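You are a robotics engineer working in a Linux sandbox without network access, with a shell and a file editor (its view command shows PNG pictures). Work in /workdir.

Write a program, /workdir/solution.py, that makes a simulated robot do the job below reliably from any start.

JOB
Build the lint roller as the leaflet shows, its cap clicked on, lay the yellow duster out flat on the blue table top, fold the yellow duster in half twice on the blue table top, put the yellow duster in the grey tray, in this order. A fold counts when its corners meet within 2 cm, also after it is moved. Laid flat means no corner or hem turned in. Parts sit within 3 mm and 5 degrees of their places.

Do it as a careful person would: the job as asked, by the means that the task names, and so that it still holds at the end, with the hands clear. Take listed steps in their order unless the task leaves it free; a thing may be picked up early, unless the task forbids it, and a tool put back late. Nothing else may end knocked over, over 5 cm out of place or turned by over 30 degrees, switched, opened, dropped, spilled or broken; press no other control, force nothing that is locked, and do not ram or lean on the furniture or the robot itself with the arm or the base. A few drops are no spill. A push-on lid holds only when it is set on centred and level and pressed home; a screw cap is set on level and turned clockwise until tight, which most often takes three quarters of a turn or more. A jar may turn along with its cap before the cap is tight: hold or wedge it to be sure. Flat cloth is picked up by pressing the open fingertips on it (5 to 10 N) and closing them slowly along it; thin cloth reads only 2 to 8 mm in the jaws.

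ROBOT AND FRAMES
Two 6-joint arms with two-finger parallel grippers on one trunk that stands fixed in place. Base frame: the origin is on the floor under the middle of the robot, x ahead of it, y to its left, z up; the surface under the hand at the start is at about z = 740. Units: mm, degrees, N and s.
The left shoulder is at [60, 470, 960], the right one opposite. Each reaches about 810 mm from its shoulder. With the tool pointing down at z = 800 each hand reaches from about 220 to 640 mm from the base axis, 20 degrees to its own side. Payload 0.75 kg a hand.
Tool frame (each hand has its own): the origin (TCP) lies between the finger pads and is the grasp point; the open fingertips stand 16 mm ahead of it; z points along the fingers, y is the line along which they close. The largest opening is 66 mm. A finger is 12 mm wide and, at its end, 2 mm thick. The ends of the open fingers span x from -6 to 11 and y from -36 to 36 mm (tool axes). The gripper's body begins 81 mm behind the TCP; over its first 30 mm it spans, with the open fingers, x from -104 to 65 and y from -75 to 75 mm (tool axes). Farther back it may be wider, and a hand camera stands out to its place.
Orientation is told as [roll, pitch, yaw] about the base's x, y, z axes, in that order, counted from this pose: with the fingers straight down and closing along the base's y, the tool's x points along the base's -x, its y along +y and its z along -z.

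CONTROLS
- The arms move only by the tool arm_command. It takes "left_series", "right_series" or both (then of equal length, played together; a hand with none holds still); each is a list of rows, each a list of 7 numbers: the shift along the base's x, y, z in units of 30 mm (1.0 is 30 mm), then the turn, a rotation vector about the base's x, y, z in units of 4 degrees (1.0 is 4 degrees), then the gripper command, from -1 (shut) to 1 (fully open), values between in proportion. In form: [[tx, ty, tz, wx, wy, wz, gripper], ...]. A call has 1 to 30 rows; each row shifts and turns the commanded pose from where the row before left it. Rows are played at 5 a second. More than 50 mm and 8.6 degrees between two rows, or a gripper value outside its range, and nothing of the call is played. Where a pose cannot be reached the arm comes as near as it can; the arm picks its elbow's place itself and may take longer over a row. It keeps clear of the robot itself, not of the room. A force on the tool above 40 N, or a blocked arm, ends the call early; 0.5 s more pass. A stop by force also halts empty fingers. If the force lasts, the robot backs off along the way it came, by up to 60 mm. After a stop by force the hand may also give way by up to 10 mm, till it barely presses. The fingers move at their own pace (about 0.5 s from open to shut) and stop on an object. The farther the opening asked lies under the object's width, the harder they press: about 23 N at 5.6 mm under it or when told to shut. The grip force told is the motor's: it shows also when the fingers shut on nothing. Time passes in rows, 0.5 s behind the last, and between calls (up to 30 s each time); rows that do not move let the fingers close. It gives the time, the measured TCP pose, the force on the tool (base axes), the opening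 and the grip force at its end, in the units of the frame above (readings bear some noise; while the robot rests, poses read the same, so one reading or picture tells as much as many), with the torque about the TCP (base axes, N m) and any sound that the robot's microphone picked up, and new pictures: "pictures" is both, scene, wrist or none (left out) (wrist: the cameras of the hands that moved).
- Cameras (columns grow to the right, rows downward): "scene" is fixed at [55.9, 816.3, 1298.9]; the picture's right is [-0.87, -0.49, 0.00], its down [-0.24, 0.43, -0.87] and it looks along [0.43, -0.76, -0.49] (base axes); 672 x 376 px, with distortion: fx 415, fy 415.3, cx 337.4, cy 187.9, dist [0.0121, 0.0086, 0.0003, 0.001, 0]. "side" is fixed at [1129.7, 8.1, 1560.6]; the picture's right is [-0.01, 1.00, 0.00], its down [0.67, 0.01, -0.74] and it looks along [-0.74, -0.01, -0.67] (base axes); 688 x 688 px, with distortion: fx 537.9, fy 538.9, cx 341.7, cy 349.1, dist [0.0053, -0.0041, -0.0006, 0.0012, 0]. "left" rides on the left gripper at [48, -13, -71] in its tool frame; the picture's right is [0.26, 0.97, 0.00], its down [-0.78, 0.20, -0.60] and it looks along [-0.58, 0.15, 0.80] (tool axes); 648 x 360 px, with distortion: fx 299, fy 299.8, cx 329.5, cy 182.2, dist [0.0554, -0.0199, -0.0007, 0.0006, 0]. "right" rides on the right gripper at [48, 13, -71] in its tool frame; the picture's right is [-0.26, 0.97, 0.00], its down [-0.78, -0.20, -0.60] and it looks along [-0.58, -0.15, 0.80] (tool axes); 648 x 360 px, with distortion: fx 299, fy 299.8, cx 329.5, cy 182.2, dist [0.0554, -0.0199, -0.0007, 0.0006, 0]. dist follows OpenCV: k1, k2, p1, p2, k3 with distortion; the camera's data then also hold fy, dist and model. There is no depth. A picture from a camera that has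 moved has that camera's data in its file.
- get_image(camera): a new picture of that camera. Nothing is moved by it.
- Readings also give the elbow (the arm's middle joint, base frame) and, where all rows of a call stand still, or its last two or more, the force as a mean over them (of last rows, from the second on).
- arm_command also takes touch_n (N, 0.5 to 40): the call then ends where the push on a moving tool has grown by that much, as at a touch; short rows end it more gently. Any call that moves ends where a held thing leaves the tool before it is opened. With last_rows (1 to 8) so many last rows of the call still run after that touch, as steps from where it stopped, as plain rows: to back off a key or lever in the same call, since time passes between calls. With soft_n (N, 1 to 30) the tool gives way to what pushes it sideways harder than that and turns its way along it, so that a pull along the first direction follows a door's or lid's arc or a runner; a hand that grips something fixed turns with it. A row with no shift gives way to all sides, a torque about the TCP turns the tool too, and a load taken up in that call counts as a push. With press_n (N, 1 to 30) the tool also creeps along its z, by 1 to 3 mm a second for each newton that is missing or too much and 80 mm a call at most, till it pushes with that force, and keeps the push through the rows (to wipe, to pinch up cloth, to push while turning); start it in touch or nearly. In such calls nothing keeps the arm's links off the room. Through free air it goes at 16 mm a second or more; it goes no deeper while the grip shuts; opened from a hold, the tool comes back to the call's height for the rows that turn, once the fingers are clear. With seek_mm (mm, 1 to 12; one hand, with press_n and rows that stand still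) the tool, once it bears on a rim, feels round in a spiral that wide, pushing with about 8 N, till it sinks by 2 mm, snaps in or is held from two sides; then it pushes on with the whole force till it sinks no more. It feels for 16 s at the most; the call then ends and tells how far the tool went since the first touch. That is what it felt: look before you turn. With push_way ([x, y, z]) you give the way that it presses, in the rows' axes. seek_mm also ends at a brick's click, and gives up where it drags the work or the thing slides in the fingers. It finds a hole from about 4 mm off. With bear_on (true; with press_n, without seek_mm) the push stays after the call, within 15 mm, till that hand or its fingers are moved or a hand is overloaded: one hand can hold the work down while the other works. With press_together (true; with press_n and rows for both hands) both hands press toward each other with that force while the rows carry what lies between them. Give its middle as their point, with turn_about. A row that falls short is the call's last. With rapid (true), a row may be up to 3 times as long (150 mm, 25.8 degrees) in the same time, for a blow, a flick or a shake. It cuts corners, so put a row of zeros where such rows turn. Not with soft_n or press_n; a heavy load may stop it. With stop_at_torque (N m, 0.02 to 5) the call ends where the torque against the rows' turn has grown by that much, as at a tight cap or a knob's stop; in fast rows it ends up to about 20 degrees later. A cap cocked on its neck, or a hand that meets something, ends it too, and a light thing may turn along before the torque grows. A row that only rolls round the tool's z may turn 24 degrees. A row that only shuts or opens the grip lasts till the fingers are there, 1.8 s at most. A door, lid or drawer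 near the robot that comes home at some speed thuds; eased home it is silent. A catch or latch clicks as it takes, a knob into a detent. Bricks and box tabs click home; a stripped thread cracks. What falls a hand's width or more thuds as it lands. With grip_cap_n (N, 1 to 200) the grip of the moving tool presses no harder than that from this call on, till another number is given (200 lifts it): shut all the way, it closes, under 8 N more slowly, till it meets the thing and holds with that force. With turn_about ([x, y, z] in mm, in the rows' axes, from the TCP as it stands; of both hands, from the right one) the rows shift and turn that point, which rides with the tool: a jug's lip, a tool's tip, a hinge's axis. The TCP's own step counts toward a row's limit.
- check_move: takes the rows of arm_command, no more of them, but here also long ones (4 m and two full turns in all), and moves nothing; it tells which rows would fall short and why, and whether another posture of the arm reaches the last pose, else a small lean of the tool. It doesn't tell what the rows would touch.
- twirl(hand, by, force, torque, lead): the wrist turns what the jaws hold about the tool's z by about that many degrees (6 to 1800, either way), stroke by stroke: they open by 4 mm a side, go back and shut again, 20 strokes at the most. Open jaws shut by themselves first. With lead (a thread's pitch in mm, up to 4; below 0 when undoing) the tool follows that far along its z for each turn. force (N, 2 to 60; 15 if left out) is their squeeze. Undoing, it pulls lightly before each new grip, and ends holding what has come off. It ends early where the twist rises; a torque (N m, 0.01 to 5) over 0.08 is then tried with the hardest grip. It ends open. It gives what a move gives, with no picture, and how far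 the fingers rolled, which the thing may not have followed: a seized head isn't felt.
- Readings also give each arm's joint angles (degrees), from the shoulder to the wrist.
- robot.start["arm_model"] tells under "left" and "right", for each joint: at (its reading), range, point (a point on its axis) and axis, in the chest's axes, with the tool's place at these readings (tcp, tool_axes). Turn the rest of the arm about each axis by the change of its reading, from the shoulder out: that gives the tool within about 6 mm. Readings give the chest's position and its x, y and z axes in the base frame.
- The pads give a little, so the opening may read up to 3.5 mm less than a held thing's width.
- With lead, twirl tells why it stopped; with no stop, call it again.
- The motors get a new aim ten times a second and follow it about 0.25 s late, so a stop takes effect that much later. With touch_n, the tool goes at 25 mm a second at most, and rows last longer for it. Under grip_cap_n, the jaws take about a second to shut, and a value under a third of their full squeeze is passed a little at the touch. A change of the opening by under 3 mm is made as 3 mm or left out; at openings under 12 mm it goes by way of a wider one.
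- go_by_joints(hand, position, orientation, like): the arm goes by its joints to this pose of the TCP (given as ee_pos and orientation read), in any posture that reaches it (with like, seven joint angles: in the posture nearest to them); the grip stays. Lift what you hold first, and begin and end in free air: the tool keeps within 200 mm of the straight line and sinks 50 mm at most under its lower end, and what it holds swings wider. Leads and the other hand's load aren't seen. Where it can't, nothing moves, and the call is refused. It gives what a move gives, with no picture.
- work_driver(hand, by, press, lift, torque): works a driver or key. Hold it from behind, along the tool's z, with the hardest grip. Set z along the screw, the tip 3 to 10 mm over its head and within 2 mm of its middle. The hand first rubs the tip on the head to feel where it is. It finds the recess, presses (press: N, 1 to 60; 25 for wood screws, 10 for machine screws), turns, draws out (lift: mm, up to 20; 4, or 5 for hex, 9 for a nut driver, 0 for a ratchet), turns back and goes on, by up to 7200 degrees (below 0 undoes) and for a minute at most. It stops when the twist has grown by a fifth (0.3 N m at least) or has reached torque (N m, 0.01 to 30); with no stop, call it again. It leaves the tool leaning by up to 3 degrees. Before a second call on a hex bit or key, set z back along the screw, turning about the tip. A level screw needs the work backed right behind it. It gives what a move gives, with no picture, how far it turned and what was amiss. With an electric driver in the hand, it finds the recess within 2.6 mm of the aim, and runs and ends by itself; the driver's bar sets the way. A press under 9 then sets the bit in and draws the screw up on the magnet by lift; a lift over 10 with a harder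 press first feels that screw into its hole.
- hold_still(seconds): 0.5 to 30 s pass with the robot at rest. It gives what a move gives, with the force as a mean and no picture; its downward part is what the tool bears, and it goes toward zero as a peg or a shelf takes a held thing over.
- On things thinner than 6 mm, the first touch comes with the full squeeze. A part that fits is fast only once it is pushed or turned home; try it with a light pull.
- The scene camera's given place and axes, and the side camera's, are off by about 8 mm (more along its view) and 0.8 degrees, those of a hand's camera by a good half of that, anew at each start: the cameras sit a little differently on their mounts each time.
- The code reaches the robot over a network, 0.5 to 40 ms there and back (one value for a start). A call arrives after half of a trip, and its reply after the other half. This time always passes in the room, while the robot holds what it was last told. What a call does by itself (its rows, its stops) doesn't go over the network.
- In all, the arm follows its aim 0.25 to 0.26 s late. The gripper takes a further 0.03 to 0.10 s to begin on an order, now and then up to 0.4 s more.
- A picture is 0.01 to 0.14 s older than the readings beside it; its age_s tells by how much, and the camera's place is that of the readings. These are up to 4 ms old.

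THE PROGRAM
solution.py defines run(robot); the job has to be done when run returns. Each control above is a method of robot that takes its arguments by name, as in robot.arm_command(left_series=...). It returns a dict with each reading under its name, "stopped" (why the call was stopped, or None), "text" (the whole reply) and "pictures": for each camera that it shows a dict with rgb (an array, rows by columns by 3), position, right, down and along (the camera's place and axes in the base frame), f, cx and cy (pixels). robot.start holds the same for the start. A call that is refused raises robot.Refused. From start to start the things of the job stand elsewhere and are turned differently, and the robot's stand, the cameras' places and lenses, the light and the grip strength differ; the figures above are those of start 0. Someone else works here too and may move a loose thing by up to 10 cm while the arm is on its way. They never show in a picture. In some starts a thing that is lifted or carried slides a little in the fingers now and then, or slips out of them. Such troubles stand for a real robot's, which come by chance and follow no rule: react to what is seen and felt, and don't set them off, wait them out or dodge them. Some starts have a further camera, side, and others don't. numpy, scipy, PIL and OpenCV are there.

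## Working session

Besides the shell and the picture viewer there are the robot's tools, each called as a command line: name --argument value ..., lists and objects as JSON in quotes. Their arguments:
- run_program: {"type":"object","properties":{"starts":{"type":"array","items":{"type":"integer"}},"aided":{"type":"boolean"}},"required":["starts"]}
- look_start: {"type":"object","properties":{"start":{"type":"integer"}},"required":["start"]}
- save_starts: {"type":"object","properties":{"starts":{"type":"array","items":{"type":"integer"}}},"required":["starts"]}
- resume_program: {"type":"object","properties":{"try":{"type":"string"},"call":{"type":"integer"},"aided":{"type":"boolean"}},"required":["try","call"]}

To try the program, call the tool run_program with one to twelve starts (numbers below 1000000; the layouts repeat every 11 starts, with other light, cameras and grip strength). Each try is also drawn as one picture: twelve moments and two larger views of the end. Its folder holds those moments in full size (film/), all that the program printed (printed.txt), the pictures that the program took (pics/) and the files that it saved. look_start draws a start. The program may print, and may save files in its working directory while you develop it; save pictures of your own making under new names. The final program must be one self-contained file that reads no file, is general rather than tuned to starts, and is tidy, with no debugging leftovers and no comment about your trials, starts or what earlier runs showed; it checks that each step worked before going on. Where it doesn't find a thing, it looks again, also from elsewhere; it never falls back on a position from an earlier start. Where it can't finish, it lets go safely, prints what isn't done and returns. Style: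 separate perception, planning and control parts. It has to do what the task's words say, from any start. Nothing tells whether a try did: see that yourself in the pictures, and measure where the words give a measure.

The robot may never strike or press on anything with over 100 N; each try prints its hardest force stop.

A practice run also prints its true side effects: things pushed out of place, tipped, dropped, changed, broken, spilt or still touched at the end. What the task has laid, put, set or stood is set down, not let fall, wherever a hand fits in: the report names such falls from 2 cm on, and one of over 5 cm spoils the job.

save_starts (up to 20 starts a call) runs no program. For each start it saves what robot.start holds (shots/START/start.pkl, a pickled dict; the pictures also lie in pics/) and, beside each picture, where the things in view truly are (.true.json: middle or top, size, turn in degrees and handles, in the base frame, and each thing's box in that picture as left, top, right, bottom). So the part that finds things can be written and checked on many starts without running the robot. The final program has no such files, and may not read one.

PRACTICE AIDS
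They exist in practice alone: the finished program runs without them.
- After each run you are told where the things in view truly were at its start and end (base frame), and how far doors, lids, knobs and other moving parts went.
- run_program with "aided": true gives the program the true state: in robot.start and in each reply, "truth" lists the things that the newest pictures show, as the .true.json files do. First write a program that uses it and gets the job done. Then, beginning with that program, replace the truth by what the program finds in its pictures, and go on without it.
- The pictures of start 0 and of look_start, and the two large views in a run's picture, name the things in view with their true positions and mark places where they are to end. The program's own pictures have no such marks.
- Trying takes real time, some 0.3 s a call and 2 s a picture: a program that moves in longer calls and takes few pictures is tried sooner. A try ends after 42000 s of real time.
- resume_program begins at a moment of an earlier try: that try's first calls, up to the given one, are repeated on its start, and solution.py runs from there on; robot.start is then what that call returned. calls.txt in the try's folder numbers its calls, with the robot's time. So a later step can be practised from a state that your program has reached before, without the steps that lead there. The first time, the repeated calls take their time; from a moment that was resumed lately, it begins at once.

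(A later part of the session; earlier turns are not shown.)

View /workdir/view/m.png

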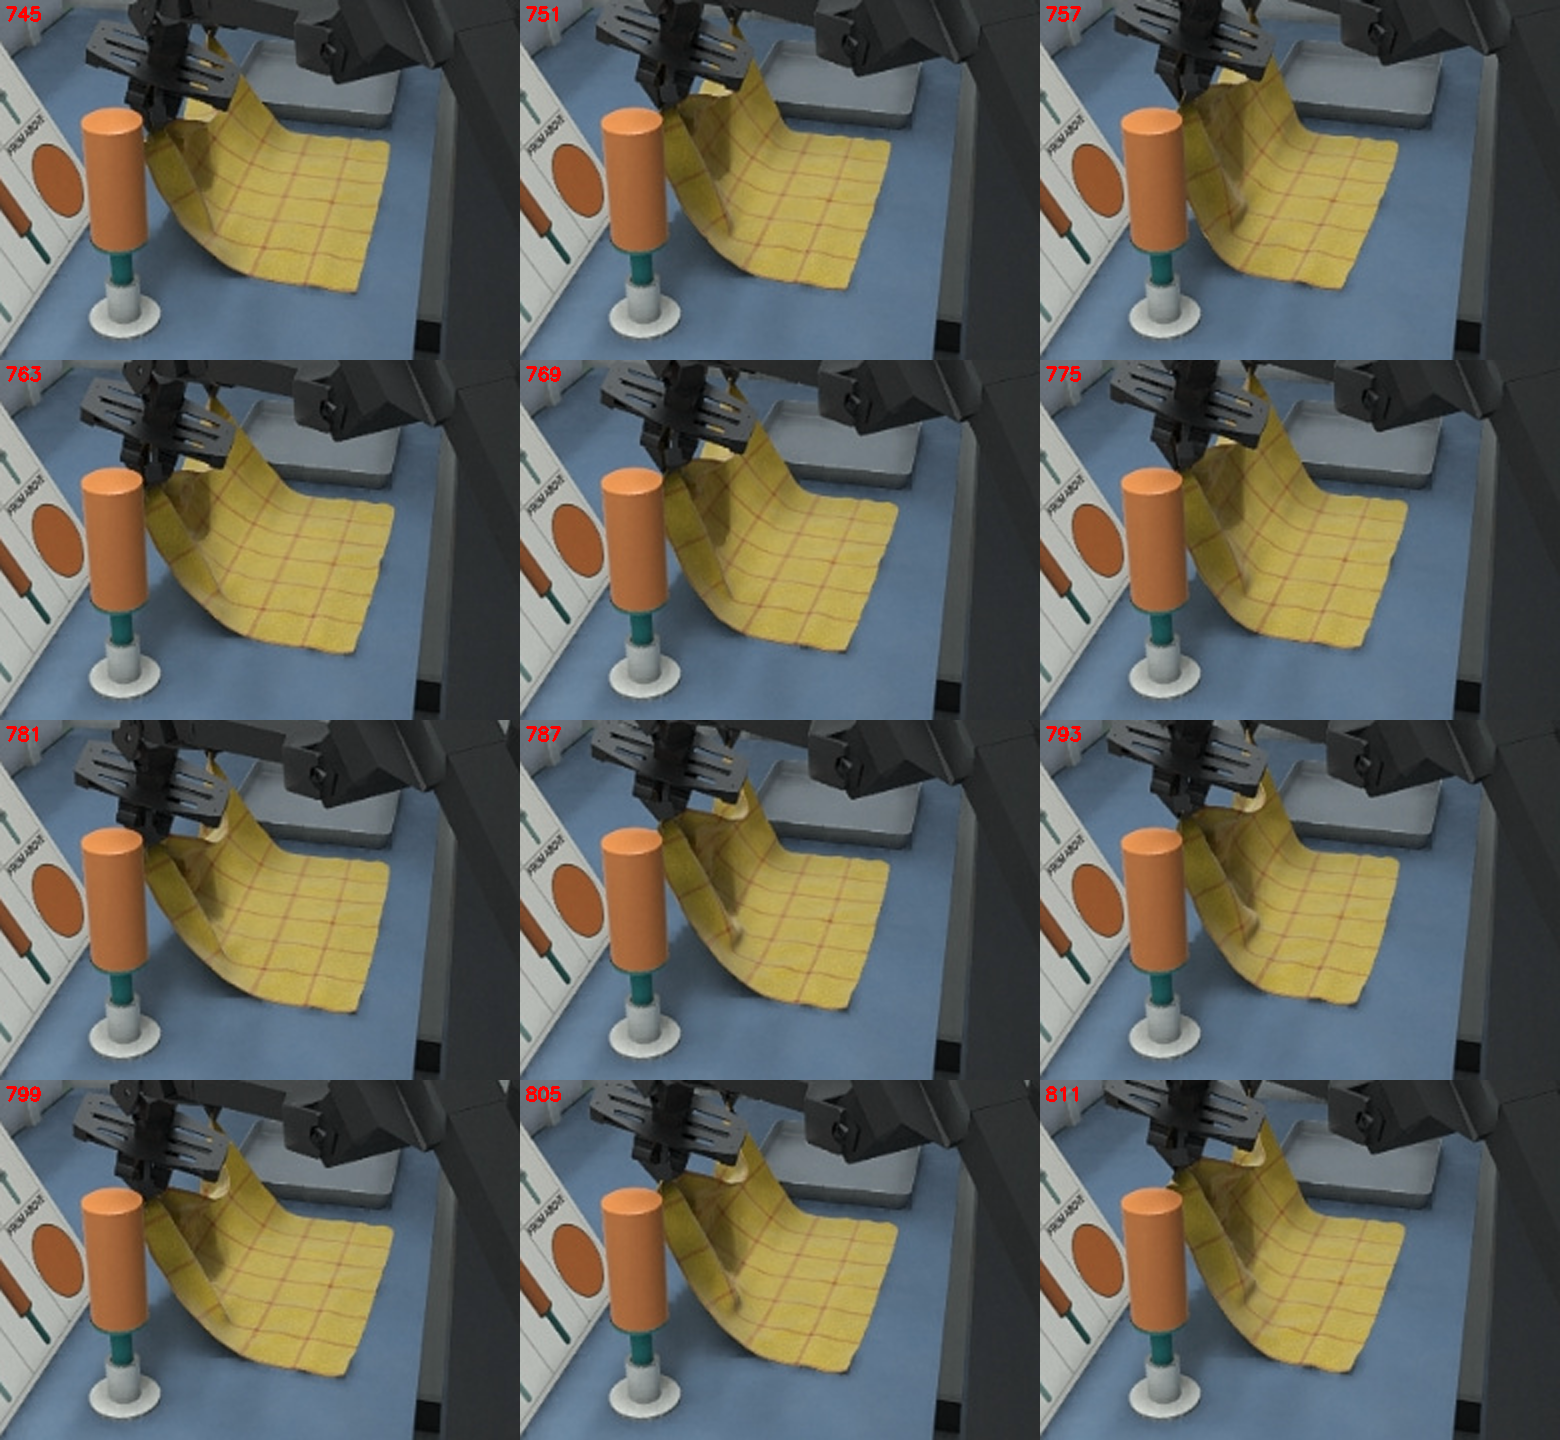

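```bash
cd /workdir && wc -l src/* && cat src/i_duster.py
```

```text
   243 src/a_geometry.py
   391 src/b_vision.py
   110 src/c_scene.py
   126 src/d_cloth.py
   527 src/e_planning.py
   118 src/f_control.py
    77 src/g_survey.py
   324 src/h_roller.py
   331 src/i_duster.py
   305 src/j_folding.py
  2552 total


# ======================================================================================
# The job: handling the duster
# ======================================================================================

PRESS = {"press_n": 8, "push_way": [0.0, 0.0, -1.0]}
FIRM_PRESS = {**PRESS, "press_n": 14}
# While they press, the fingertips creep away from the shoulder by about this much for each newton.
CREEP = 0.55
# Once they slide, they creep by this share of that again.
SLIDING_CREEP = 0.7


def stop(x, y, z, azimuth=0.0, lean=0.0):
    return Pose(np.array([x, y, z], float), tool_axes(azimuth, lean))


def gaze(rig, hand, targets, distance, azimuth):
    """Views of those points of the table that the hand can look at."""
    views = []
    for target in targets:
        pose = plan_gaze(rig.scene, rig.arms[hand], target, distance, azimuth)
        if pose is None: note('no gaze',hand,target) #D
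        if pose is not None:
            rig.travel(hand, pose, opening=OPEN)
            views.append(rig.look(hand))
            views[-1].mask(rig.scene.blocks())
    return views


def look_over(rig, hand, targets, azimuth, z=CLOTH_Z):
    """The duster's silhouette, from views of the targets or else of the whole table."""
    views = gaze(rig, hand, targets, 400, azimuth)
    cloth = Silhouette(views, *CLOTH_AREA, 2.0, z)
    if cloth.area < 3000:
        views += gaze(rig, hand, [(x, -SIDES[hand] * y) for y in (0, 350) for x in (260, 400, 540)], 400, azimuth)
        cloth = Silhouette(views, *CLOTH_AREA, 2.0, z)
    show(cloth,'over') #D
    if cloth.area < 3000:
        raise Setback("the duster isn't in sight")
    return cloth


def holds_cloth(rig, hand):
    return rig.openings[hand] == SHUT and rig.width(hand) > 0.5


def check_hold(rig, hands=HANDS):
    if not all(holds_cloth(rig, hand) for hand in hands):
        note('LOST',[rig.width(h) for h in hands]) #D
        raise Setback("the duster has slipped out of the fingers")


def line_between(rig):
    return line_through({hand: rig.tips(hand) for hand in HANDS})


def creep(rig, hand, press):
    """How far a press on the table drives a hand's fingertips away from its shoulder."""
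    return at_height(CREEP * press["press_n"] * toward(rig.arms[hand].outward(rig.tips(hand))), 0)


def touch_down(rig, poses, rise=8):
    """Bring the fingertips from just above down on the cloth; from the given rise on, they feel their way."""
    poses = {hand: pose.shifted(rise * UP - creep(rig, hand, PRESS) / 2) for hand, pose in poses.items()}
    for more in (16, 4):
        rig.move_all({hand: pose.shifted(more * UP) for hand, pose in poses.items()}, 8, rest=0)
    for hand, pose in poses.items():
        rig.settle(hand, pose, 1.5, 3)
    rig.grip(poses, None, 8 + rise // 4, grip_cap_n=200, **PRESS)


def rolled(pose, by):
    """A pose turned about the level line that runs between its fingertips."""
    return tips_at(pose.to_world(TIPS), rot(by * unit(np.cross(pose.R[:, 1], UP))) @ pose.R)


def level(rig, hand):
    """Press firmly, and roll the hand until both its fingertips bear."""
    rig.play({hand: [rig.pose(hand).shifted(creep(rig, hand, PRESS) - creep(rig, hand, FIRM_PRESS))]}, 4, **FIRM_PRESS)
    roll = 0.0
    log=[] #D
    for _ in range(8):
        torque = rig.torque(hand) @ unit(np.cross(rig.pose(hand).R[:, 1], UP))
        log.append(f'{np.degrees(np.arcsin(rig.pose(hand).R[2,1])):.1f}:{torque*100:.0f}') #D
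        if abs(torque) < (0.16 if abs(roll) != 0.2 else 0.25):
            break
        roll = np.sign(torque) * (max(abs(roll) / 2, 0.2) if roll * torque < 0 else abs(roll) or 0.8)
        rig.play({hand: [rolled(rig.pose(hand), roll)]}, 2, **FIRM_PRESS)
    note('level',hand,' '.join(log)) #D


def gather(rig, paths, press=PRESS):
    """Close the pressing fingertips along the cloth while the hands follow their paths, and take the press off them."""
    paths = {hand: [pose.shifted(-min(k / 6, 1) * SLIDING_CREEP * creep(rig, hand, press)) for k, pose in enumerate(path, 1)]
             for hand, path in paths.items()}
    stopped = rig.play(paths, 0, SHUT, gradually=True, **press)
    rig.grip(paths, SHUT, 4 if stopped else 2)
    note('  gathered',[rig.width(h) for h in paths],[rig.tips(h) for h in paths]) #D
    unload(rig, paths, press)


def unload(rig, hands, press):
    """Raise pressing fingertips just off the table, without letting them slide as the arms relax."""
    places = {hand: rig.tips(hand) for hand in hands}
    for _ in range(4):
        rig.move_all({hand: rig.pose(hand).shifted(at_height(places[hand] - rig.tips(hand), 6) + creep(rig, hand, press) / 4)
                      for hand in hands}, rest=0)


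def pinch(rig, hand, pose):
    """Pinch up a pleat of cloth. Returns whether the fingers hold it."""
    rig.travel(hand, pose.shifted(45 * UP), opening=PINCH_OPENING)
    touch_down(rig, {hand: pose})
    a=rig.pose(hand); f=rig.force(hand)[2] #D
    gather(rig, {hand: [rig.pose(hand)] * 12})
    note('pinch',hand,pose.to_world(TIPS)[:2],'az',round(wrap(heading(pose.R[:,1])-90)),'lean',round(lean_of(pose)),a.p-pose.p,'F',f,'w',rig.width(hand)) #D
    return holds_cloth(rig, hand)


def take_tip(rig, hand, tip, way, azimuths=None):
    """Look closely at a tip of the duster that points a given way, and pinch it."""
    arm = rig.arms[hand]
    outward = arm.outward(tip)
    for attempt in range(3):
        targets = [tip - 20 * way + ahead * toward(outward) for ahead in (-35, 35)]
        near = Silhouette(gaze(rig, hand, targets, 240, outward), tip - 120, tip + 120, 1.0)
        rim = near.rim[near.sure & (norm(near.rim - tip) < 60)]
        if not len(rim):
            show(near,'nothing') #D
            break
        tip = rim[(rim @ way).argmax()]
        pose = plan_pinch(rig.scene, arm, near, tip - 10 * attempt * way,
                          outward + np.arange(-110, 111, 10) if azimuths is None else azimuths)
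        show(near,'near',[tip]+([] if pose is None else [pose.to_world(TIPS+[0,y,0])[:2] for y in (-23,23)])) #D
        if pose is None:
            break
        if pinch(rig, hand, pose):
            return
    note('take_tip failed',hand) #D
    raise Setback("a tip of the duster can't be pinched")


def release(rig, hands, opening=PINCH_OPENING):
    """Open the fingers slowly and draw them off the cloth."""
    rig.grip(hands, opening, 1 + int(opening / 6.5), gradually=True)
    rig.move_all({hand: backed_off(rig.pose(hand), 80) for hand in hands}, 12)


def bring_to_height(rig, hands, height):
    rig.lead({hand: [Pose(at_height(rig.tips(hand), TABLE_Z + height), rig.pose(hand).R)] for hand in hands}, 15)


def clear_hands(rig):
    """Set down what the hands still hold of the duster, and take them out of the way."""
    holding_hands = [hand for hand in HANDS if holds_cloth(rig, hand)]
    if holding_hands:
        bring_to_height(rig, holding_hands, 45)
        release(rig, holding_hands)
    park(rig, sorted(HANDS, key=lambda hand: -rig.tips(hand)[2]))


def tauten(rig, most):
    """Move the hands apart until the cloth pulls at them. Returns the span at which it is just straight."""
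    pulls = []
    while line_between(rig).span < most:
        along = at_height(toward(line_between(rig).angle), 0)
        rig.play({hand: [rig.pose(hand).shifted(4 * side * along)] for hand, side in SIDES.items()}, 0)
        check_hold(rig)
        pulls.append((rig.force("right") - rig.force("left")) @ along / 2)
        if len(pulls) > 2 and pulls[-1] > min(pulls[1:]) + 3 or len(pulls) > 60:
            break
    note('  pulls',round(line_between(rig).span),np.array(pulls[-12:])) #D
    return line_between(rig).span - 6


# ======================================================================================
# The job: spreading the duster
# ======================================================================================

class Spreading:
    """Brings the duster from a heap to lie flat.

    The tail of a cloth that was hung up and then drawn out along the table is one of its corners,
    and the hem across from one that is held straight hangs free. So each grip leads to a better one.
    """

    def __init__(self, rig):
        self.rig = rig
        self.ground = plan_ground(rig.scene)
        self.near, self.middle = max(self.ground.near, EASY_NEAR) - 14, self.ground.middle
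        self.by_hem = False

    def both(self, *places):
        """Lead both hands through places: how far from the near side, at which height, how far apart."""
        def stop_for(side, x, z, span):
            turn, lean = (90, leans_apart(span)[0]) if self.by_hem else (25, 0)
            return stop(self.near + x, self.middle + side * span / 2, TABLE_Z + z, -side * turn, lean)

        places = np.vstack([places[:1]] + [np.linspace(a, b, 4)[1:] for a, b in zip(places, places[1:])])
        stops = {hand: [stop_for(side, *place) for place in places] for hand, side in SIDES.items()}
        stops["left"] = [given_room(self.rig.scene, self.rig.arms["left"], place, np.array([0, -1, 0]))
                         for place in stops["left"]]
        self.rig.lead(stops)
        check_hold(self.rig)

    def hang_up(self):
        """Lift the duster clear of the table and straighten it between the hands. Returns their span."""
        rig, span = self.rig, np.clip(line_between(self.rig).span - 15, 210, 290 if self.by_hem else 230)
        bring_to_height(rig, HANDS, 140)
        self.both((150, 280, span), (150, 390, span))
        span=tauten(rig, 375); duster(rig,tag=f'taut {span:.0f}'); return span #D
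        return tauten(rig, 375)

    def look(self, *aheads):
        return look_over(self.rig, "right", [(self.near + ahead, self.middle - 20) for ahead in aheads], 15)

    def take_heap(self):
        """Take the duster by the right hand at the first of its tips that can be pinched."""
        for turn in (0, 60, -60, 130, -130):
            heap = self.look(70, 210, 350)
            way = toward(self.rig.arms["right"].outward(heap.centre()) + 180 + turn)
            try:
                return take_tip(self.rig, "right", heap.tip(way), way)
            except Setback:
                continue
        raise Setback("the duster can't be picked up")

    def draw_out(self):
        """Draw the duster out to the right by the right hand, and give its tail to the left hand."""
        rig, x, y = self.rig, self.near + 110, max(self.middle, -90)
        # A thick pleat holds several layers, and less of the duster hangs from it.
        for length in (270, 160, 60) if rig.width("right") < 4.8 else (190, 110, 40):
            bring_to_height(rig, ["right"], 210)
            rig.lead({"right": [stop(x, y, 1130, 50), stop(x, y + 90, 1240, 55)]}, 35, rest=4)
            duster(rig,tag='hang') #D
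            rig.lead({"right": [stop(x, y + 150, 1205, 55), stop(x, y + 60, 1060, 50), stop(x, y - 0.4 * length, 920, 45),
                                stop(x, y - length, 830, 45)]})
            duster(rig,tag=f'drawn {length}') #D
            check_hold(rig, ["right"])
            strip = look_over(rig, "left", [(x, y + 160), (x, y + 20)], -80)
            hold = rig.tips("right")[:2]
            tail = strip.rim[(norm(strip.rim - hold) * (strip.rim[:, 1] > hold[1])).argmax()]
            try:
                return take_tip(rig, "left", tail, unit(tail - hold))
            except Setback:
                park(rig, ["left"])
        raise Setback("the duster's tail can't be pinched")

    def take_tail(self, span):
        """Draw the duster out toward the robot and give its tail to the right hand."""
        slack = np.clip(span - 60, 220, 280)
        self.both((350, 375, span), (320, 290, span), (195, 135, span), (90, 60, slack), (34, 18, slack))
        duster(self.rig,tag='toward') #D
        release(self.rig, ["right"])
        take_tip(self.rig, "right", self.look(170, 310).tip(toward(-10)), toward(-10))
        self.by_hem = False

    def lay_free_hem(self, span):
        """Lay the lower part of the duster out on the near side, and let go of it."""
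        self.both((-5, 355, span), (10, 335, span), (110, 295, span), (190, 262, span), (290, 165, span),
                  (280, 100, 250), (260, 22, 250))
        duster(self.rig,tag='away') #D
        release(self.rig, HANDS)
        park(self.rig, ["left"])

    def near_tips(self, cloth):
        tips = {hand: cloth.tip(toward(180 - 45 * side)) for hand, side in SIDES.items()}
        note('hem',*tips.values(),round(line_through(tips).span)) #D
        if line_through(tips).span < 200:
            raise Setback("the duster's hem doesn't lie open")
        return tips

    def take_hem(self, tips):
        """Pinch the duster's two near corners."""
        line = line_through(tips)
        for hand in HANDS[::-1]:
            take_tip(self.rig, hand, tips[hand], toward(line.angle + 90 - 45 * SIDES[hand]),
                     line.inward(hand) + (np.arange(-30, 31, 10) if line.span < 300 else np.zeros(1)))
        self.by_hem = True

    def lay_flat(self, tips):
        """Take the near hem by its very edge, lift the duster, and lay it out toward the robot."""
        rig = self.rig
        span = take_edge(rig, tips, 1)[0].span
        self.by_hem = True
        bring_to_height(rig, HANDS, 140)
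        nearer = max(EASY_NEAR - self.ground.near, 0)
        self.both((150, 280, span), (150, 400, span), *[(ahead - nearer, height, span) for ahead, height in (
            (375, 368), (385, 336), (377, 315), (335, 275), (215, 135), (120, 58), (65, 25))])
        # Near the robot's base, the hands lean away from it.
        rig.lead({hand: [Pose(np.array([self.ground.near + FLAPS[1], self.middle + side * span / 2, TABLE_Z + SWEEP_HEIGHT]),
                              rot([0, 0.65 * nearer, 0]) @ tool_axes(-90 * side, 0))] for hand, side in SIDES.items()}, 10)
        duster(rig,tag='laid') #D
        sweep_off(rig, toward(180), 26, 30)
        rig.move_all({hand: rig.pose(hand).shifted([50, 0, 30]) for hand in HANDS}, rest=0)
        park(rig, ["left"])

    def is_flat(self, cloth):
        corners = cloth.corners()
        cut, stray = rim_faults(cloth, corners)
        duster(self.rig,tag=f'FLAT? sides {sides_of(corners)} cut {cut:.1f} stray {stray:.1f} area {cloth.area/350**2:.3f}') #D
        return np.abs(sides_of(corners) - CLOTH_SIZE - 3).max() < 13 and cut < 12 and stray < 9

    def run(self):
        """Returns the middle of the flat duster."""
        self.take_heap()
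        self.draw_out()
        self.take_tail(self.hang_up())
        least_hem = 0
        for _ in range(7):
            span = self.hang_up()
            budget() #D
            if span > 355:
                self.take_tail(span)
                continue
            self.lay_free_hem(span)
            tips = self.near_tips(self.look(80, 210))
            hem = line_through(tips).span
            if hem < least_hem:
                raise Setback("a side of the duster stays turned in")
            least_hem = min(hem + 25, 320) if hem < 320 else 0
            if abs(hem - CLOTH_SIZE) < 13:
                self.lay_flat(tips)
                cloth = self.look(40, 175, 310)
                if self.is_flat(cloth):
                    return cloth.centre()
                tips = self.near_tips(cloth)
            self.take_hem(tips)
        raise Setback("the duster doesn't come to lie flat")
```

```bash
cd /workdir && cat src/j_folding.py
```

```text
# ======================================================================================
# The job: folding the duster and putting it away
# ======================================================================================

# The way on which a carried edge comes down: how far short of its place, and how high.
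LANDING = [(-105, 124), (-69, 104), (-33, 64), (-15, 36), (0, SWEEP_HEIGHT)]
# The outer one of the carried layers is to end this far short of the far edge, since the inner one ends ahead of it.
LAGS = {1: 0, 2: 2}


def look_at_rectangle(rig, centre, size, z=CLOTH_Z):
    """The corners of the duster, which has to lie near a place as a rectangle of a given length and width."""
    aheads = (-130, 0, 130) if size[0] > 200 else (-70, 70)
    cloth = look_over(rig, "right", [centre + [ahead, 0] for ahead in aheads], 15, z)
    corners = cloth.corners()
    errors = np.sort(sides_of(corners))[::-1] - np.repeat(size, 2)
    c=duster(rig,tag=f'RECT {size} sides {sides_of(corners)} faults {np.array(rim_faults(cloth,corners))}'); note('GAPS',np.sort(norm(c[:,None,:2]-c[None,:,:2])[np.triu_indices(4,1)]).round()) #D
    if errors.max() > 22 or errors.min() < -18:
        raise Setback("the duster doesn't lie as it should")
    return corners


def see_corner(rig, hand, guess, ways, **options):
    """Where a hand's camera shows a corner of the duster whose sides run two given ways."""
    corner = find_corner(rig.look(hand, **options), guess, ways)
    note('  corner',hand,guess,corner) #D
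    if corner is None:
        raise Setback("a corner of the duster doesn't show")
    return corner


def stance_at(rig, hand, edge, inward, layers, azimuth, lean=0):
    pose = plan_edge_grip(rig.scene, rig.arms[hand], edge, inward, layers, azimuth, lean)
    if pose is None:
        raise Setback("there is no room to take the duster's edge")
    return pose


def draw_ahead(rig, line, inward):
    """Slide an edge away from the robot's base until the hands can take it. Returns by how much."""
    shift = too_near_by(line) * inward
    if norm(shift) > 8:
        poses = {hand: stance_at(rig, hand, line.end(hand) + DRAW_DEPTH * inward, inward, 1, line.azimuth(hand), line.lean(hand))
                 for hand in HANDS}
        for hand in HANDS:
            rig.travel(hand, backed_off(poses[hand], 42), opening=PINCH_OPENING)
        touch_down(rig, poses)
        rig.move_all({hand: rig.pose(hand).shifted(at_height(shift + 10 * inward, 0)) for hand in HANDS}, 4, **PRESS)
        rig.move_all({hand: backed_off(rig.pose(hand), 50) for hand in HANDS}, 10)
        park(rig, ["left"])
        duster(rig,tag='drawn ahead') #D
    return shift


def take_corner(rig, hand, corner, line, inward, layers):
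    """Take a corner of the edge that runs along a line, with a flap between the fingers.

    Returns the flap's length, or None if that doesn't show, and the corner's distance to the side.
    Only an upright finger gets under all the layers.
    """
    ways = inward, -SIDES[hand] * toward(line.angle)

    def plan():
        return stance_at(rig, hand, corner + MARGINS[layers][hand] * ways[1], inward, layers, line.azimuth(hand))

    rig.travel(hand, backed_off(plan(), 42), opening=EDGE_OPENINGS[layers])
    corner = see_corner(rig, hand, corner, ways)
    touch_down(rig, {hand: plan()}, 10)
    level(rig, hand)
    corner = see_corner(rig, hand, corner, ways, **FIRM_PRESS)
    margin = (rig.tips(hand)[:2] - corner) @ ways[1]
    o0=(np.array(ways) @ (rig.tips(hand)[:2] + EDGE_OPENINGS[layers] / 2 * inward - corner)).round(1); t0=rig.tips(hand); duster(rig,tag=f'pressed {rig.tips(hand)}') #D
    gather(rig, {hand: scooping(rig.pose(hand), inward, layers)}, FIRM_PRESS)
    t1=rig.tips(hand) #D
    check_hold(rig, [hand])
    # The right hand comes first, and then leans away for both.
    axes = tool_axes(line.azimuth(hand), sum(map(line.lean, HANDS)) * (hand == "right"))
    rig.lead({hand: [Pose(at_height(rig.tips(hand)[:2] - 4 * inward, TABLE_Z + 7), axes)]}, 4)
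    red = find_line(rig.look(hand), rig.tips(hand)[:2], inward, np.arange(18, 54, 0.5), CLOTH_Z + 2 * layers)
    tips=rig.tips(hand)[:2]; c=duster(rig,tag=f'shut {rig.tips(hand)}'); note('  =FLAP',hand,o0,'seen',red and round(LINE_SPACING-red),LAST[0],'w',rig.width(hand),'h',round(rig.tips(hand)[2]-740),'moved',(np.array(ways)@(t1-t0)[:2]).round(),'rel',[np.r_[np.array(ways)@(p[:2]-tips),p[2]-rig.tips(hand)[2]].round().tolist() for p in c if norm(p[:2]-tips)<70]) #D
    return None if red is None else LINE_SPACING - red, margin


def take_edge(rig, ends, layers):
    """Take the duster's near edge at both its ends. Returns the line that the hands hold, their flaps and their margins."""
    edge = line_through(ends)
    inward = toward(edge.angle - 90)
    shift = draw_ahead(rig, grip_line(ends, MARGINS[layers]), inward)
    line = grip_line(ends, MARGINS[layers]).shifted(shift)
    flaps, margins = {}, {}
    flaps["right"], margins["right"] = take_corner(rig, "right", ends["right"] + shift, line, inward, layers)
    # Raising a flap draws the edge's other end along.
    drawn = rig.tips("right")[:2] - line.end("right") - FLAPS[layers] * inward - 8 * toward(line.angle)
    flaps["left"], margins["left"] = take_corner(rig, "left", ends["left"] + shift + drawn, line, inward, layers)
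    span = CLOTH_SIZE / layers - sum(margins.values()) - 4 * layers
    return Line(line_between(rig).centre, edge.angle, span), flaps, margins


def see_far_edge(rig, ends):
    """Where the cameras show the ends of the edge that lies ahead of the hands, given roughly; or None."""
    way, across = toward(line_through(ends).angle - 90), toward(line_through(ends).angle)
    seen = {hand: find_corner(rig.look(hand), ends[hand], (-way, -side * across)) for hand, side in SIDES.items()}
    note('  far corner',*ends.values(),'->',*seen.values()) #D
    shifts = [seen[hand] - ends[hand] for hand in HANDS if seen[hand] is not None]
    return {hand: ends[hand] + shifts[0] if seen[hand] is None else seen[hand] for hand in HANDS} if shifts else None


def land(rig, ends, flaps, margins, span):
    """Bring the carried edge down toward the far edge, whose ends are roughly known. Returns them as seen."""
    seen = None
    for step in LANDING + LANDING[-1:]:
        if rig.tips("left")[2] > TABLE_Z + 85:
            seen = see_far_edge(rig, seen or ends) or seen
        elif seen is None:
            raise Setback("the duster's far edge doesn't show")
        goal = landing_line(seen or ends, flaps, margins, span)
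        rig.lead(goal.stops(toward(goal.angle - 90), [step]), 8, rest=0)
    duster(rig,tag=f'landed {rig.tips("left")} {rig.tips("right")} {goal.end("left")} {goal.end("right")}') #D
    check_hold(rig)
    return seen


def lay_on(rig, ends, flaps, margins, span, layers):
    """Land the carried edge until the red line behind the fingers shows that it will meet the far edge. Returns that edge."""
    for tries_left in range(3, -1, -1):
        ends = land(rig, ends, flaps, margins, span)
        way, misses = toward(line_through(ends).angle - 90), []
        for hand in HANDS:
            view=rig.look(hand); red=find_line(view,rig.tips(hand)[:2],-way,np.arange(-4,50,.5),CLOTH_Z+4*layers); s=LAST[0]; ac=-SIDES[hand]*toward(heading(way)+90); lat=find_line(view,rig.tips(hand)[:2]-45*way,ac,np.arange(10,60,.5),CLOTH_Z+4*layers); note('  =RED',hand,red,s,'flap',round(flaps[hand],1),'miss',None if red is None else round(LINE_SPACING-red-(ends[hand]-rig.tips(hand)[:2])@way,1),'lat',lat,LAST[0],None if lat is None else round(lat-LINE_SPACING+(rig.tips(hand)[:2]-ends[hand])@ac,1)) #D
            red = find_line(rig.look(hand), rig.tips(hand)[:2], -way, np.arange(-4, 50, 0.5), CLOTH_Z + 4 * layers)
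            if red is not None:
                flaps = {**flaps, hand: LINE_SPACING - red + LAGS[layers]}
            misses.append(flaps[hand] - (ends[hand] - rig.tips(hand)[:2]) @ way)
        if np.abs(misses).max() < 5 or not tries_left:
            return line_through(ends)
        rig.lead(line_between(rig).stops(way, LANDING[::-1]), 10)


def iron(rig, edge):
    """Stroke the corners at an edge flat: one fingertip of each hand holds the cloth while the other slides off it."""
    way, across = toward(edge.angle - 90), at_height(toward(edge.angle), 0)
    stops = edge._replace(span=edge.span - 24).stops(way, [(-42, 3)])
    poses = {hand: tips_at(stops[hand][0].p, rot(-3 * across) @ stops[hand][0].R) for hand in HANDS}
    rig.move_all({hand: pose.shifted(45 * UP) for hand, pose in poses.items()}, rest=3, opening=SHUT)
    touch_down(rig, poses)
    [rig.look(h,**PRESS) for h in HANDS]; duster(rig,tag=f'pinned {[rig.tips(h) for h in HANDS]} {[rig.arms[h].at_ease(poses[h]) for h in HANDS]}') #D
    rig.move_all({hand: rig.pose(hand).shifted(at_height(25 * way, 0)) for hand in HANDS}, 2,
                 rest=0, opening=50, gradually=True, **PRESS)
    [rig.look(h,**PRESS) for h in HANDS]; duster(rig,tag=f'ironed {[rig.tips(h) for h in HANDS]}') #D
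    unload(rig, HANDS, PRESS)
    bring_to_height(rig, HANDS, 60)


def fold(rig, centre, layers):
    """Carry the near edge of the duster over onto its far edge. Returns the middle of the folded duster."""
    corners = look_at_rectangle(rig, centre, (CLOTH_SIZE, CLOTH_SIZE / layers))
    line, flaps, margins = take_edge(rig, end_of(corners, -side_along(corners, toward(0))), layers)
    # The duster is first drawn toward the robot, which brings its far edge within easy reach.
    way = toward(line.angle - 90)
    height, _ = plan_draw_back(rig.scene, rig.arms, line, way)
    back, far = ((x - line.centre[0]) / way[0] for x in (DRAW_BACK, FAR_EDGES[height]))
    rig.lead(line.stops(way, [(0, 45), (-15, 110), (back, height), (far - 205, 122)]), 12)
    check_hold(rig)
    line = line._replace(span=min(line.span, line_between(rig).span + 1))
    ends = {hand: line.end(hand) + (far - 10) * way + side * margins[hand] * toward(line.angle) for hand, side in SIDES.items()}
    checkpoint(rig,f'upright{layers}'); note(line,flaps,margins,ends,height); duster(rig,tag='upright') #D
    edge = lay_on(rig, ends, {hand: (flaps[hand] or FLAPS[layers]) + 4 for hand in HANDS}, margins, line.span, layers)
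    way = toward(edge.angle - 90)
    sweep_off(rig, way, 46, 20)
    iron(rig, edge)
    park(rig)
    return edge.centre - CLOTH_SIZE / 4 * way


def turn_strip(rig, centre):
    """Slide the once folded duster round on the table until it points away from the robot. Returns its middle."""
    corners = look_at_rectangle(rig, centre, (CLOTH_SIZE, CLOTH_SIZE / 2))
    plan = plan_turn(rig.scene, rig.arms, Line(corners.mean(0), heading(side_along(corners, toward(90))), CLOTH_SIZE))
    if plan is None:
        raise Setback("there is no room to turn the duster")
    centre, stops = plan
    note('turn to',centre,round(LAST[0])) #D
    poses = {hand: within_reach(rig.arms[hand], *stops[hand][0]) for hand in HANDS}
    for hand in HANDS:
        rig.travel(hand, backed_off(poses[hand], 42), opening=SHUT)
    touch_down(rig, poses)
    rig.lead({hand: stops[hand][1:] for hand in HANDS}, 6, rest=0, **PRESS)
    duster(rig,tag='turned') #D
    unload(rig, HANDS, PRESS)
    bring_to_height(rig, HANDS, 45)
    park(rig, HANDS[::-1])
    return centre


def sweep_off(rig, way, opening, length):
    """Let go of the standing flaps, and sweep them down over a length along a way."""
    starts = {hand: Pose(at_height(rig.tips(hand), TABLE_Z + SWEEP_HEIGHT), rig.pose(hand).R) for hand in HANDS}
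    rig.move_all({hand: rig.pose(hand).shifted(at_height(opening / 2 * way, 0)) for hand in HANDS}, 3,
                 rest=0, opening=opening, gradually=True)
    [rig.look(h) for h in HANDS]; duster(rig,tag=f'opened {[rig.tips(h) for h in HANDS]}') #D
    for ahead in opening / 2 + np.arange(10, length + 1, 10):
        rig.lead({hand: [starts[hand].shifted(at_height(ahead * way, 0))] for hand in HANDS}, 4, rest=0)
    duster(rig,tag=f'swept {[rig.tips(h) for h in HANDS]}') #D
    rig.move_all({hand: rig.pose(hand).shifted(50 * UP) for hand in HANDS}, 10, rest=0)


def turn_packet(rig, centre, goal, way):
    """Slide the folded duster to a place, and turn it so that its last fold, which faces the robot, faces a given way."""
    corners = look_at_rectangle(rig, centre, (CLOTH_SIZE / 2,) * 2, CLOTH_Z + 6)
    turn = wrap(heading(way) - heading(side_along(corners, toward(180))))
    stops = [stop(*corners.mean(0) + share * (goal - corners.mean(0)), TABLE_Z + 5, 20 + (share - 0.5) * turn)
             for share in np.linspace(0, 1, 5)]
    pose = tips_at(*stops[0])
    rig.travel("right", backed_off(pose, 50), opening=OPEN)
    touch_down(rig, {"right": pose}, 14)
    rig.lead({"right": stops[1:]}, 5, rest=0, **PRESS)
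    rig.look('right',**PRESS) #D
    unload(rig, ["right"], PRESS)
    bring_to_height(rig, ["right"], 60)
    gaps(rig,'packet turned') #D


def put_in_tray(rig, centre):
    """Take the folded duster by its last fold, which holds all its layers, and draw it in over the tray's wall."""
    locate_tray(rig)
    tray = rig.scene.tray
    way = -tray.R[:2, 1]
    ready = tray.p[:2] - 275 * way
    turn_packet(rig, centre, ready, way)
    for _ in range(4):
        corners = look_at_rectangle(rig, ready, (CLOTH_SIZE / 2,) * 2, CLOTH_Z + 6)
        inward = unit(side_along(corners, -way))
        pose = stance_at(rig, "right", corners[np.argsort(corners @ inward)[:2]].mean(0), inward, 4, heading(inward) - 90)
        rig.travel("right", pose.shifted(50 * UP), opening=EDGE_OPENINGS[4])
        touch_down(rig, {"right": pose}, 16)
        level(rig, "right")
        rig.look('right',**FIRM_PRESS) #D
        gather(rig, {"right": scooping(rig.pose("right"), inward, 4)}, FIRM_PRESS)
        rig.look('right'); gaps(rig,f'scooped {rig.width("right")}') #D
        if 2.4 < rig.width("right") < 20:
            break
        release(rig, ["right"])
    else:
        raise Setback("the folded duster can't be picked up")
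    # The less the duster is bent on its way, the less its layers shift.
    first, last = rig.tips("right")[:2], tray.p[:2] + (CLOTH_SIZE / 4 - FLAPS[4] + 12) * way
    rig.lead({"right": [stop(*place, TABLE_Z + height, heading(way) + 90) for place, height in (
        (first + 12 * way, 25), (first + 40 * way, 49), (last - 110 * way, 46), (last - 60 * way, 37), (last, 20))]}, 10)
    check_hold(rig, ["right"])
    gaps(rig,'in') #D
    release(rig, ["right"])
    corners = look_at_rectangle(rig, tray.p[:2], (CLOTH_SIZE / 2,) * 2, TRAY_FLOOR + 8)
    note('INTRAY',corners-tray.p[:2]); closeup(rig,'=END') #D
    if not rig.scene.in_tray(corners, 0):
        raise Setback("the duster doesn't lie within the tray")


# ======================================================================================
# The job as a whole
# ======================================================================================

STEPS = ("build the lint roller", "lay the duster out flat", "fold the duster twice", "put the duster in the tray")


def do_job(rig):
    """Does the job, and yields from time to time how many of its steps stand done."""
    survey(rig)
    checkpoint(rig,'survey') #D
    build_roller(rig)
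    for _ in range(20):
        yield 1
        try:
            budget() #D
            locate_tray(rig)
            centre = Spreading(rig).run()
            checkpoint(rig,'flat'); note(centre) #D
            yield 2
            centre = fold(rig, centre, 1)
            checkpoint(rig,'fold1'); note(centre); gaps(rig,'=FOLD1') #D
            centre = turn_strip(rig, centre)
            checkpoint(rig,'turned'); note(centre) #D
            centre = fold(rig, centre, 2)
            checkpoint(rig,'fold2'); note(centre); closeup(rig,'=FOLD2') #D
            yield 3
            put_in_tray(rig, centre)
            yield 4
            return
        except Setback as setback:
            print(f"Spreading the duster anew: {setback}.")
            clear_hands(rig)
    raise Failure("the duster keeps going astray")


def run(robot):
    rig, done = Rig(robot), 0
    try:
        for done in do_job(rig):
            continue
    except (Failure, Setback, robot.Refused) as reason:
        print(f"Giving up: {reason}. Not done: {'; '.join(STEPS[done:])}.")
    if rig.held[BUILDER] is not None:
        let_go(rig)
    clear_hands(rig)
```

```bash
cd /workdir && cat dev/x_s5.py dev/x_all.py dev/cl.py mk.sh lay.sh
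```

```text
class Sp(Spreading):
    turns={'left':-25,'right':25}
    def both(self,*places,tilt=0,pace=25):
        def stop_for(side,x,z,span):
            h='left' if side>0 else 'right'
            az,lean=(-90*side,leans_apart(span)[0]) if self.by_hem else (self.turns[h],0)
            return stop(self.near+x,self.middle+side*span/2*np.cos(np.radians(tilt)),TABLE_Z+z+span*np.sin(np.radians(abs(tilt)))*(0.85 if side*tilt<0 else -0.15),az,lean)
        places=np.vstack([places[:1]]+[np.linspace(a,b,4)[1:] for a,b in zip(places,places[1:])])
        stops={hand:[stop_for(side,*place) for place in places] for hand,side in SIDES.items()}
        stops['left']=[given_room(self.rig.scene,self.rig.arms['left'],place,np.array([0,-1,0])) for place in stops['left']]
        self.rig.lead(stops,pace); check_hold(self.rig)
def state(rig,tag):
    c=duster(rig,tag=''); rig.robot.get_image(camera='scene')
    low=np.argsort(c[:,2])[:2]; low=low[np.argsort(-c[low,1])]
    note('>>',tag,low,[(c[k]-rig.tips(h)).round().astype(int).tolist() for k,h in zip(low,HANDS)],round(norm(c[low[0]]-c[low[1]])))
def main(rig,spy):
    survey(rig); build_roller(rig); locate_tray(rig); tips=None
    for k in range(2):
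        s=Sp(rig)
        try:
            if tips is None: s.take_heap()
            else:
                line=line_through(tips); p=tips['right']+115*toward(line.angle); p=cloth.rim[norm(cloth.rim-p).argmin()]
                pose=plan_pinch(rig.scene,rig.arms['right'],cloth,p,line.inward('right')+np.arange(-20,21,10))
                if pose is None or not pinch(rig,'right',pose): s.take_heap()
            tips=None
            s.draw_out(); s.take_tail(s.hang_up())
            s.turns={'left':(45,-135)[START()%2],'right':25}
            span=s.hang_up(); state(rig,f'hung {s.turns["left"]}')
            s.both((150,390,span-8),tilt=32); rig.grip(HANDS,None,3); state(rig,'tilted')
            s.both((150,390,span)); rig.grip(HANDS,None,3); state(rig,'level')
            row=lambda z:[0,0,z/30,0,0,0,-1]
            rows=[row(60),row(-60)]*3+[row(0)]*4
            rig.reply=rig.robot.arm_command(left_series=rows,right_series=rows,rapid=True); check_hold(rig); state(rig,f'shaken {rig.reply["stopped"]}')
            s.lay_free_hem(span); cloth=s.look(80,210); tips=s.near_tips(cloth)
        except Setback as e:
            print('Spreading the duster anew:',e); clear_hands(rig)
    clear_hands(rig)
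def main(rig,spy):
    try:
        for done in do_job(rig): note('DONE',done)
    except Failure: traceback.print_exc(limit=-2,file=sys.stdout)
    clear_hands(rig)


def duster(rig,cam='side',tag=''):
    rig.robot.get_image(camera='side' if 'side' in rig.robot.start['pictures'] else 'scene'); t=SPY[0].truth.get('duster')
    if t is None: note(tag); return np.zeros((4,3))
    note(tag,[[int(x) for x in c] for c in t['own_corners']],'open',t['lies_open'],'top',t['top_z'],{k:v for k,v in t.items() if k not in('name','centre','corners','top_z','own_corners','lies_open')} or '')
    return np.array(t['own_corners'])
def START(): return int(os.getcwd().split('start')[-1])
def show(sil,tag,marks=(),corners=True):
    im=np.zeros((*sil.mask.shape,3),np.float32); w=np.zeros(sil.mask.shape,np.float32)
    for v in sil.views:
        px=v.project(sil.grid); ray=unit(sil.grid-v.camera.p); k=v.sample(v.free.astype(np.float32),px)*ray[...,2]**2
        better=k>w; im[better]=v.sample(v.smooth,px)[better]; w=np.maximum(w,k)
    s=2 if sil.pitch>=1 else 1
    im=cv2.resize((255*(im/255)**0.8).astype(np.uint8),None,fx=s,fy=s,interpolation=cv2.INTER_CUBIC); f=lambda p:tuple(int(round(u)) for u in ((np.asarray(p)[:2]-sil.low)/sil.pitch+.5)[::-1]*s)
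    for p,k in zip(sil.rim[::3],sil.sure[::3]): im[f(p)[::-1][0]%im.shape[0],f(p)[::-1][1]%im.shape[1]]=(0,0,255) if k else (255,0,255)
    for p in marks: cv2.circle(im,f(p),3,(255,0,0),-1)
    if corners and 'duster' in SPY[0].truth:
        for p in SPY[0].truth['duster']['own_corners']: cv2.circle(im,f(p),5,(0,255,0),1)
    if sil.pitch>1.5 and sil.area>0:
        c=f(sil.centre()); im=cv2.getRectSubPix(im,(520,520),c)
    cv2.imwrite(f'sil_{SPY[0].n:03d}_{tag}.png',im[::-1,::-1,::-1])
def RUN(): return int(os.getcwd().split('/')[-1].split('_')[0])
def own(rig):
    rig.robot.get_image(camera='side'); return np.array(SPY[0].truth['duster']['own_corners'])[:,:2]
LIMIT=4800
def budget():
    if time.time()-SPY[0].t0>LIMIT: raise Failure('dev time limit')
def gaps(rig,tag):
    c=duster(rig,tag=tag); note('GAPS',np.sort(norm(c[:,None,:2]-c[None,:,:2])[np.triu_indices(4,1)]).round(),'rel',(c-c.mean(0)).round().astype(int).tolist()); return c
def closeup(rig,tag):
    c=gaps(rig,tag).mean(0)[:2]
    if c[0]>0: gaze(rig,'right',[c+[-20,-20] if tag=='=FOLD2' else c+[20,-20]],240,15); note('closeup')
#!/bin/sh
cd /workdir && cat dev/cl.py "$1" > dev/_x.py && python3 build.py dev/_x.py && python3 -c "compile(open('/workdir/solution.py').read(),'s','exec')" && echo built
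#!/bin/sh
cd /workdir; (echo "VARIANT=$1"; cat ${2:-dev/x_lay.py}) > dev/_v.py; ./mk.sh dev/_v.py
```

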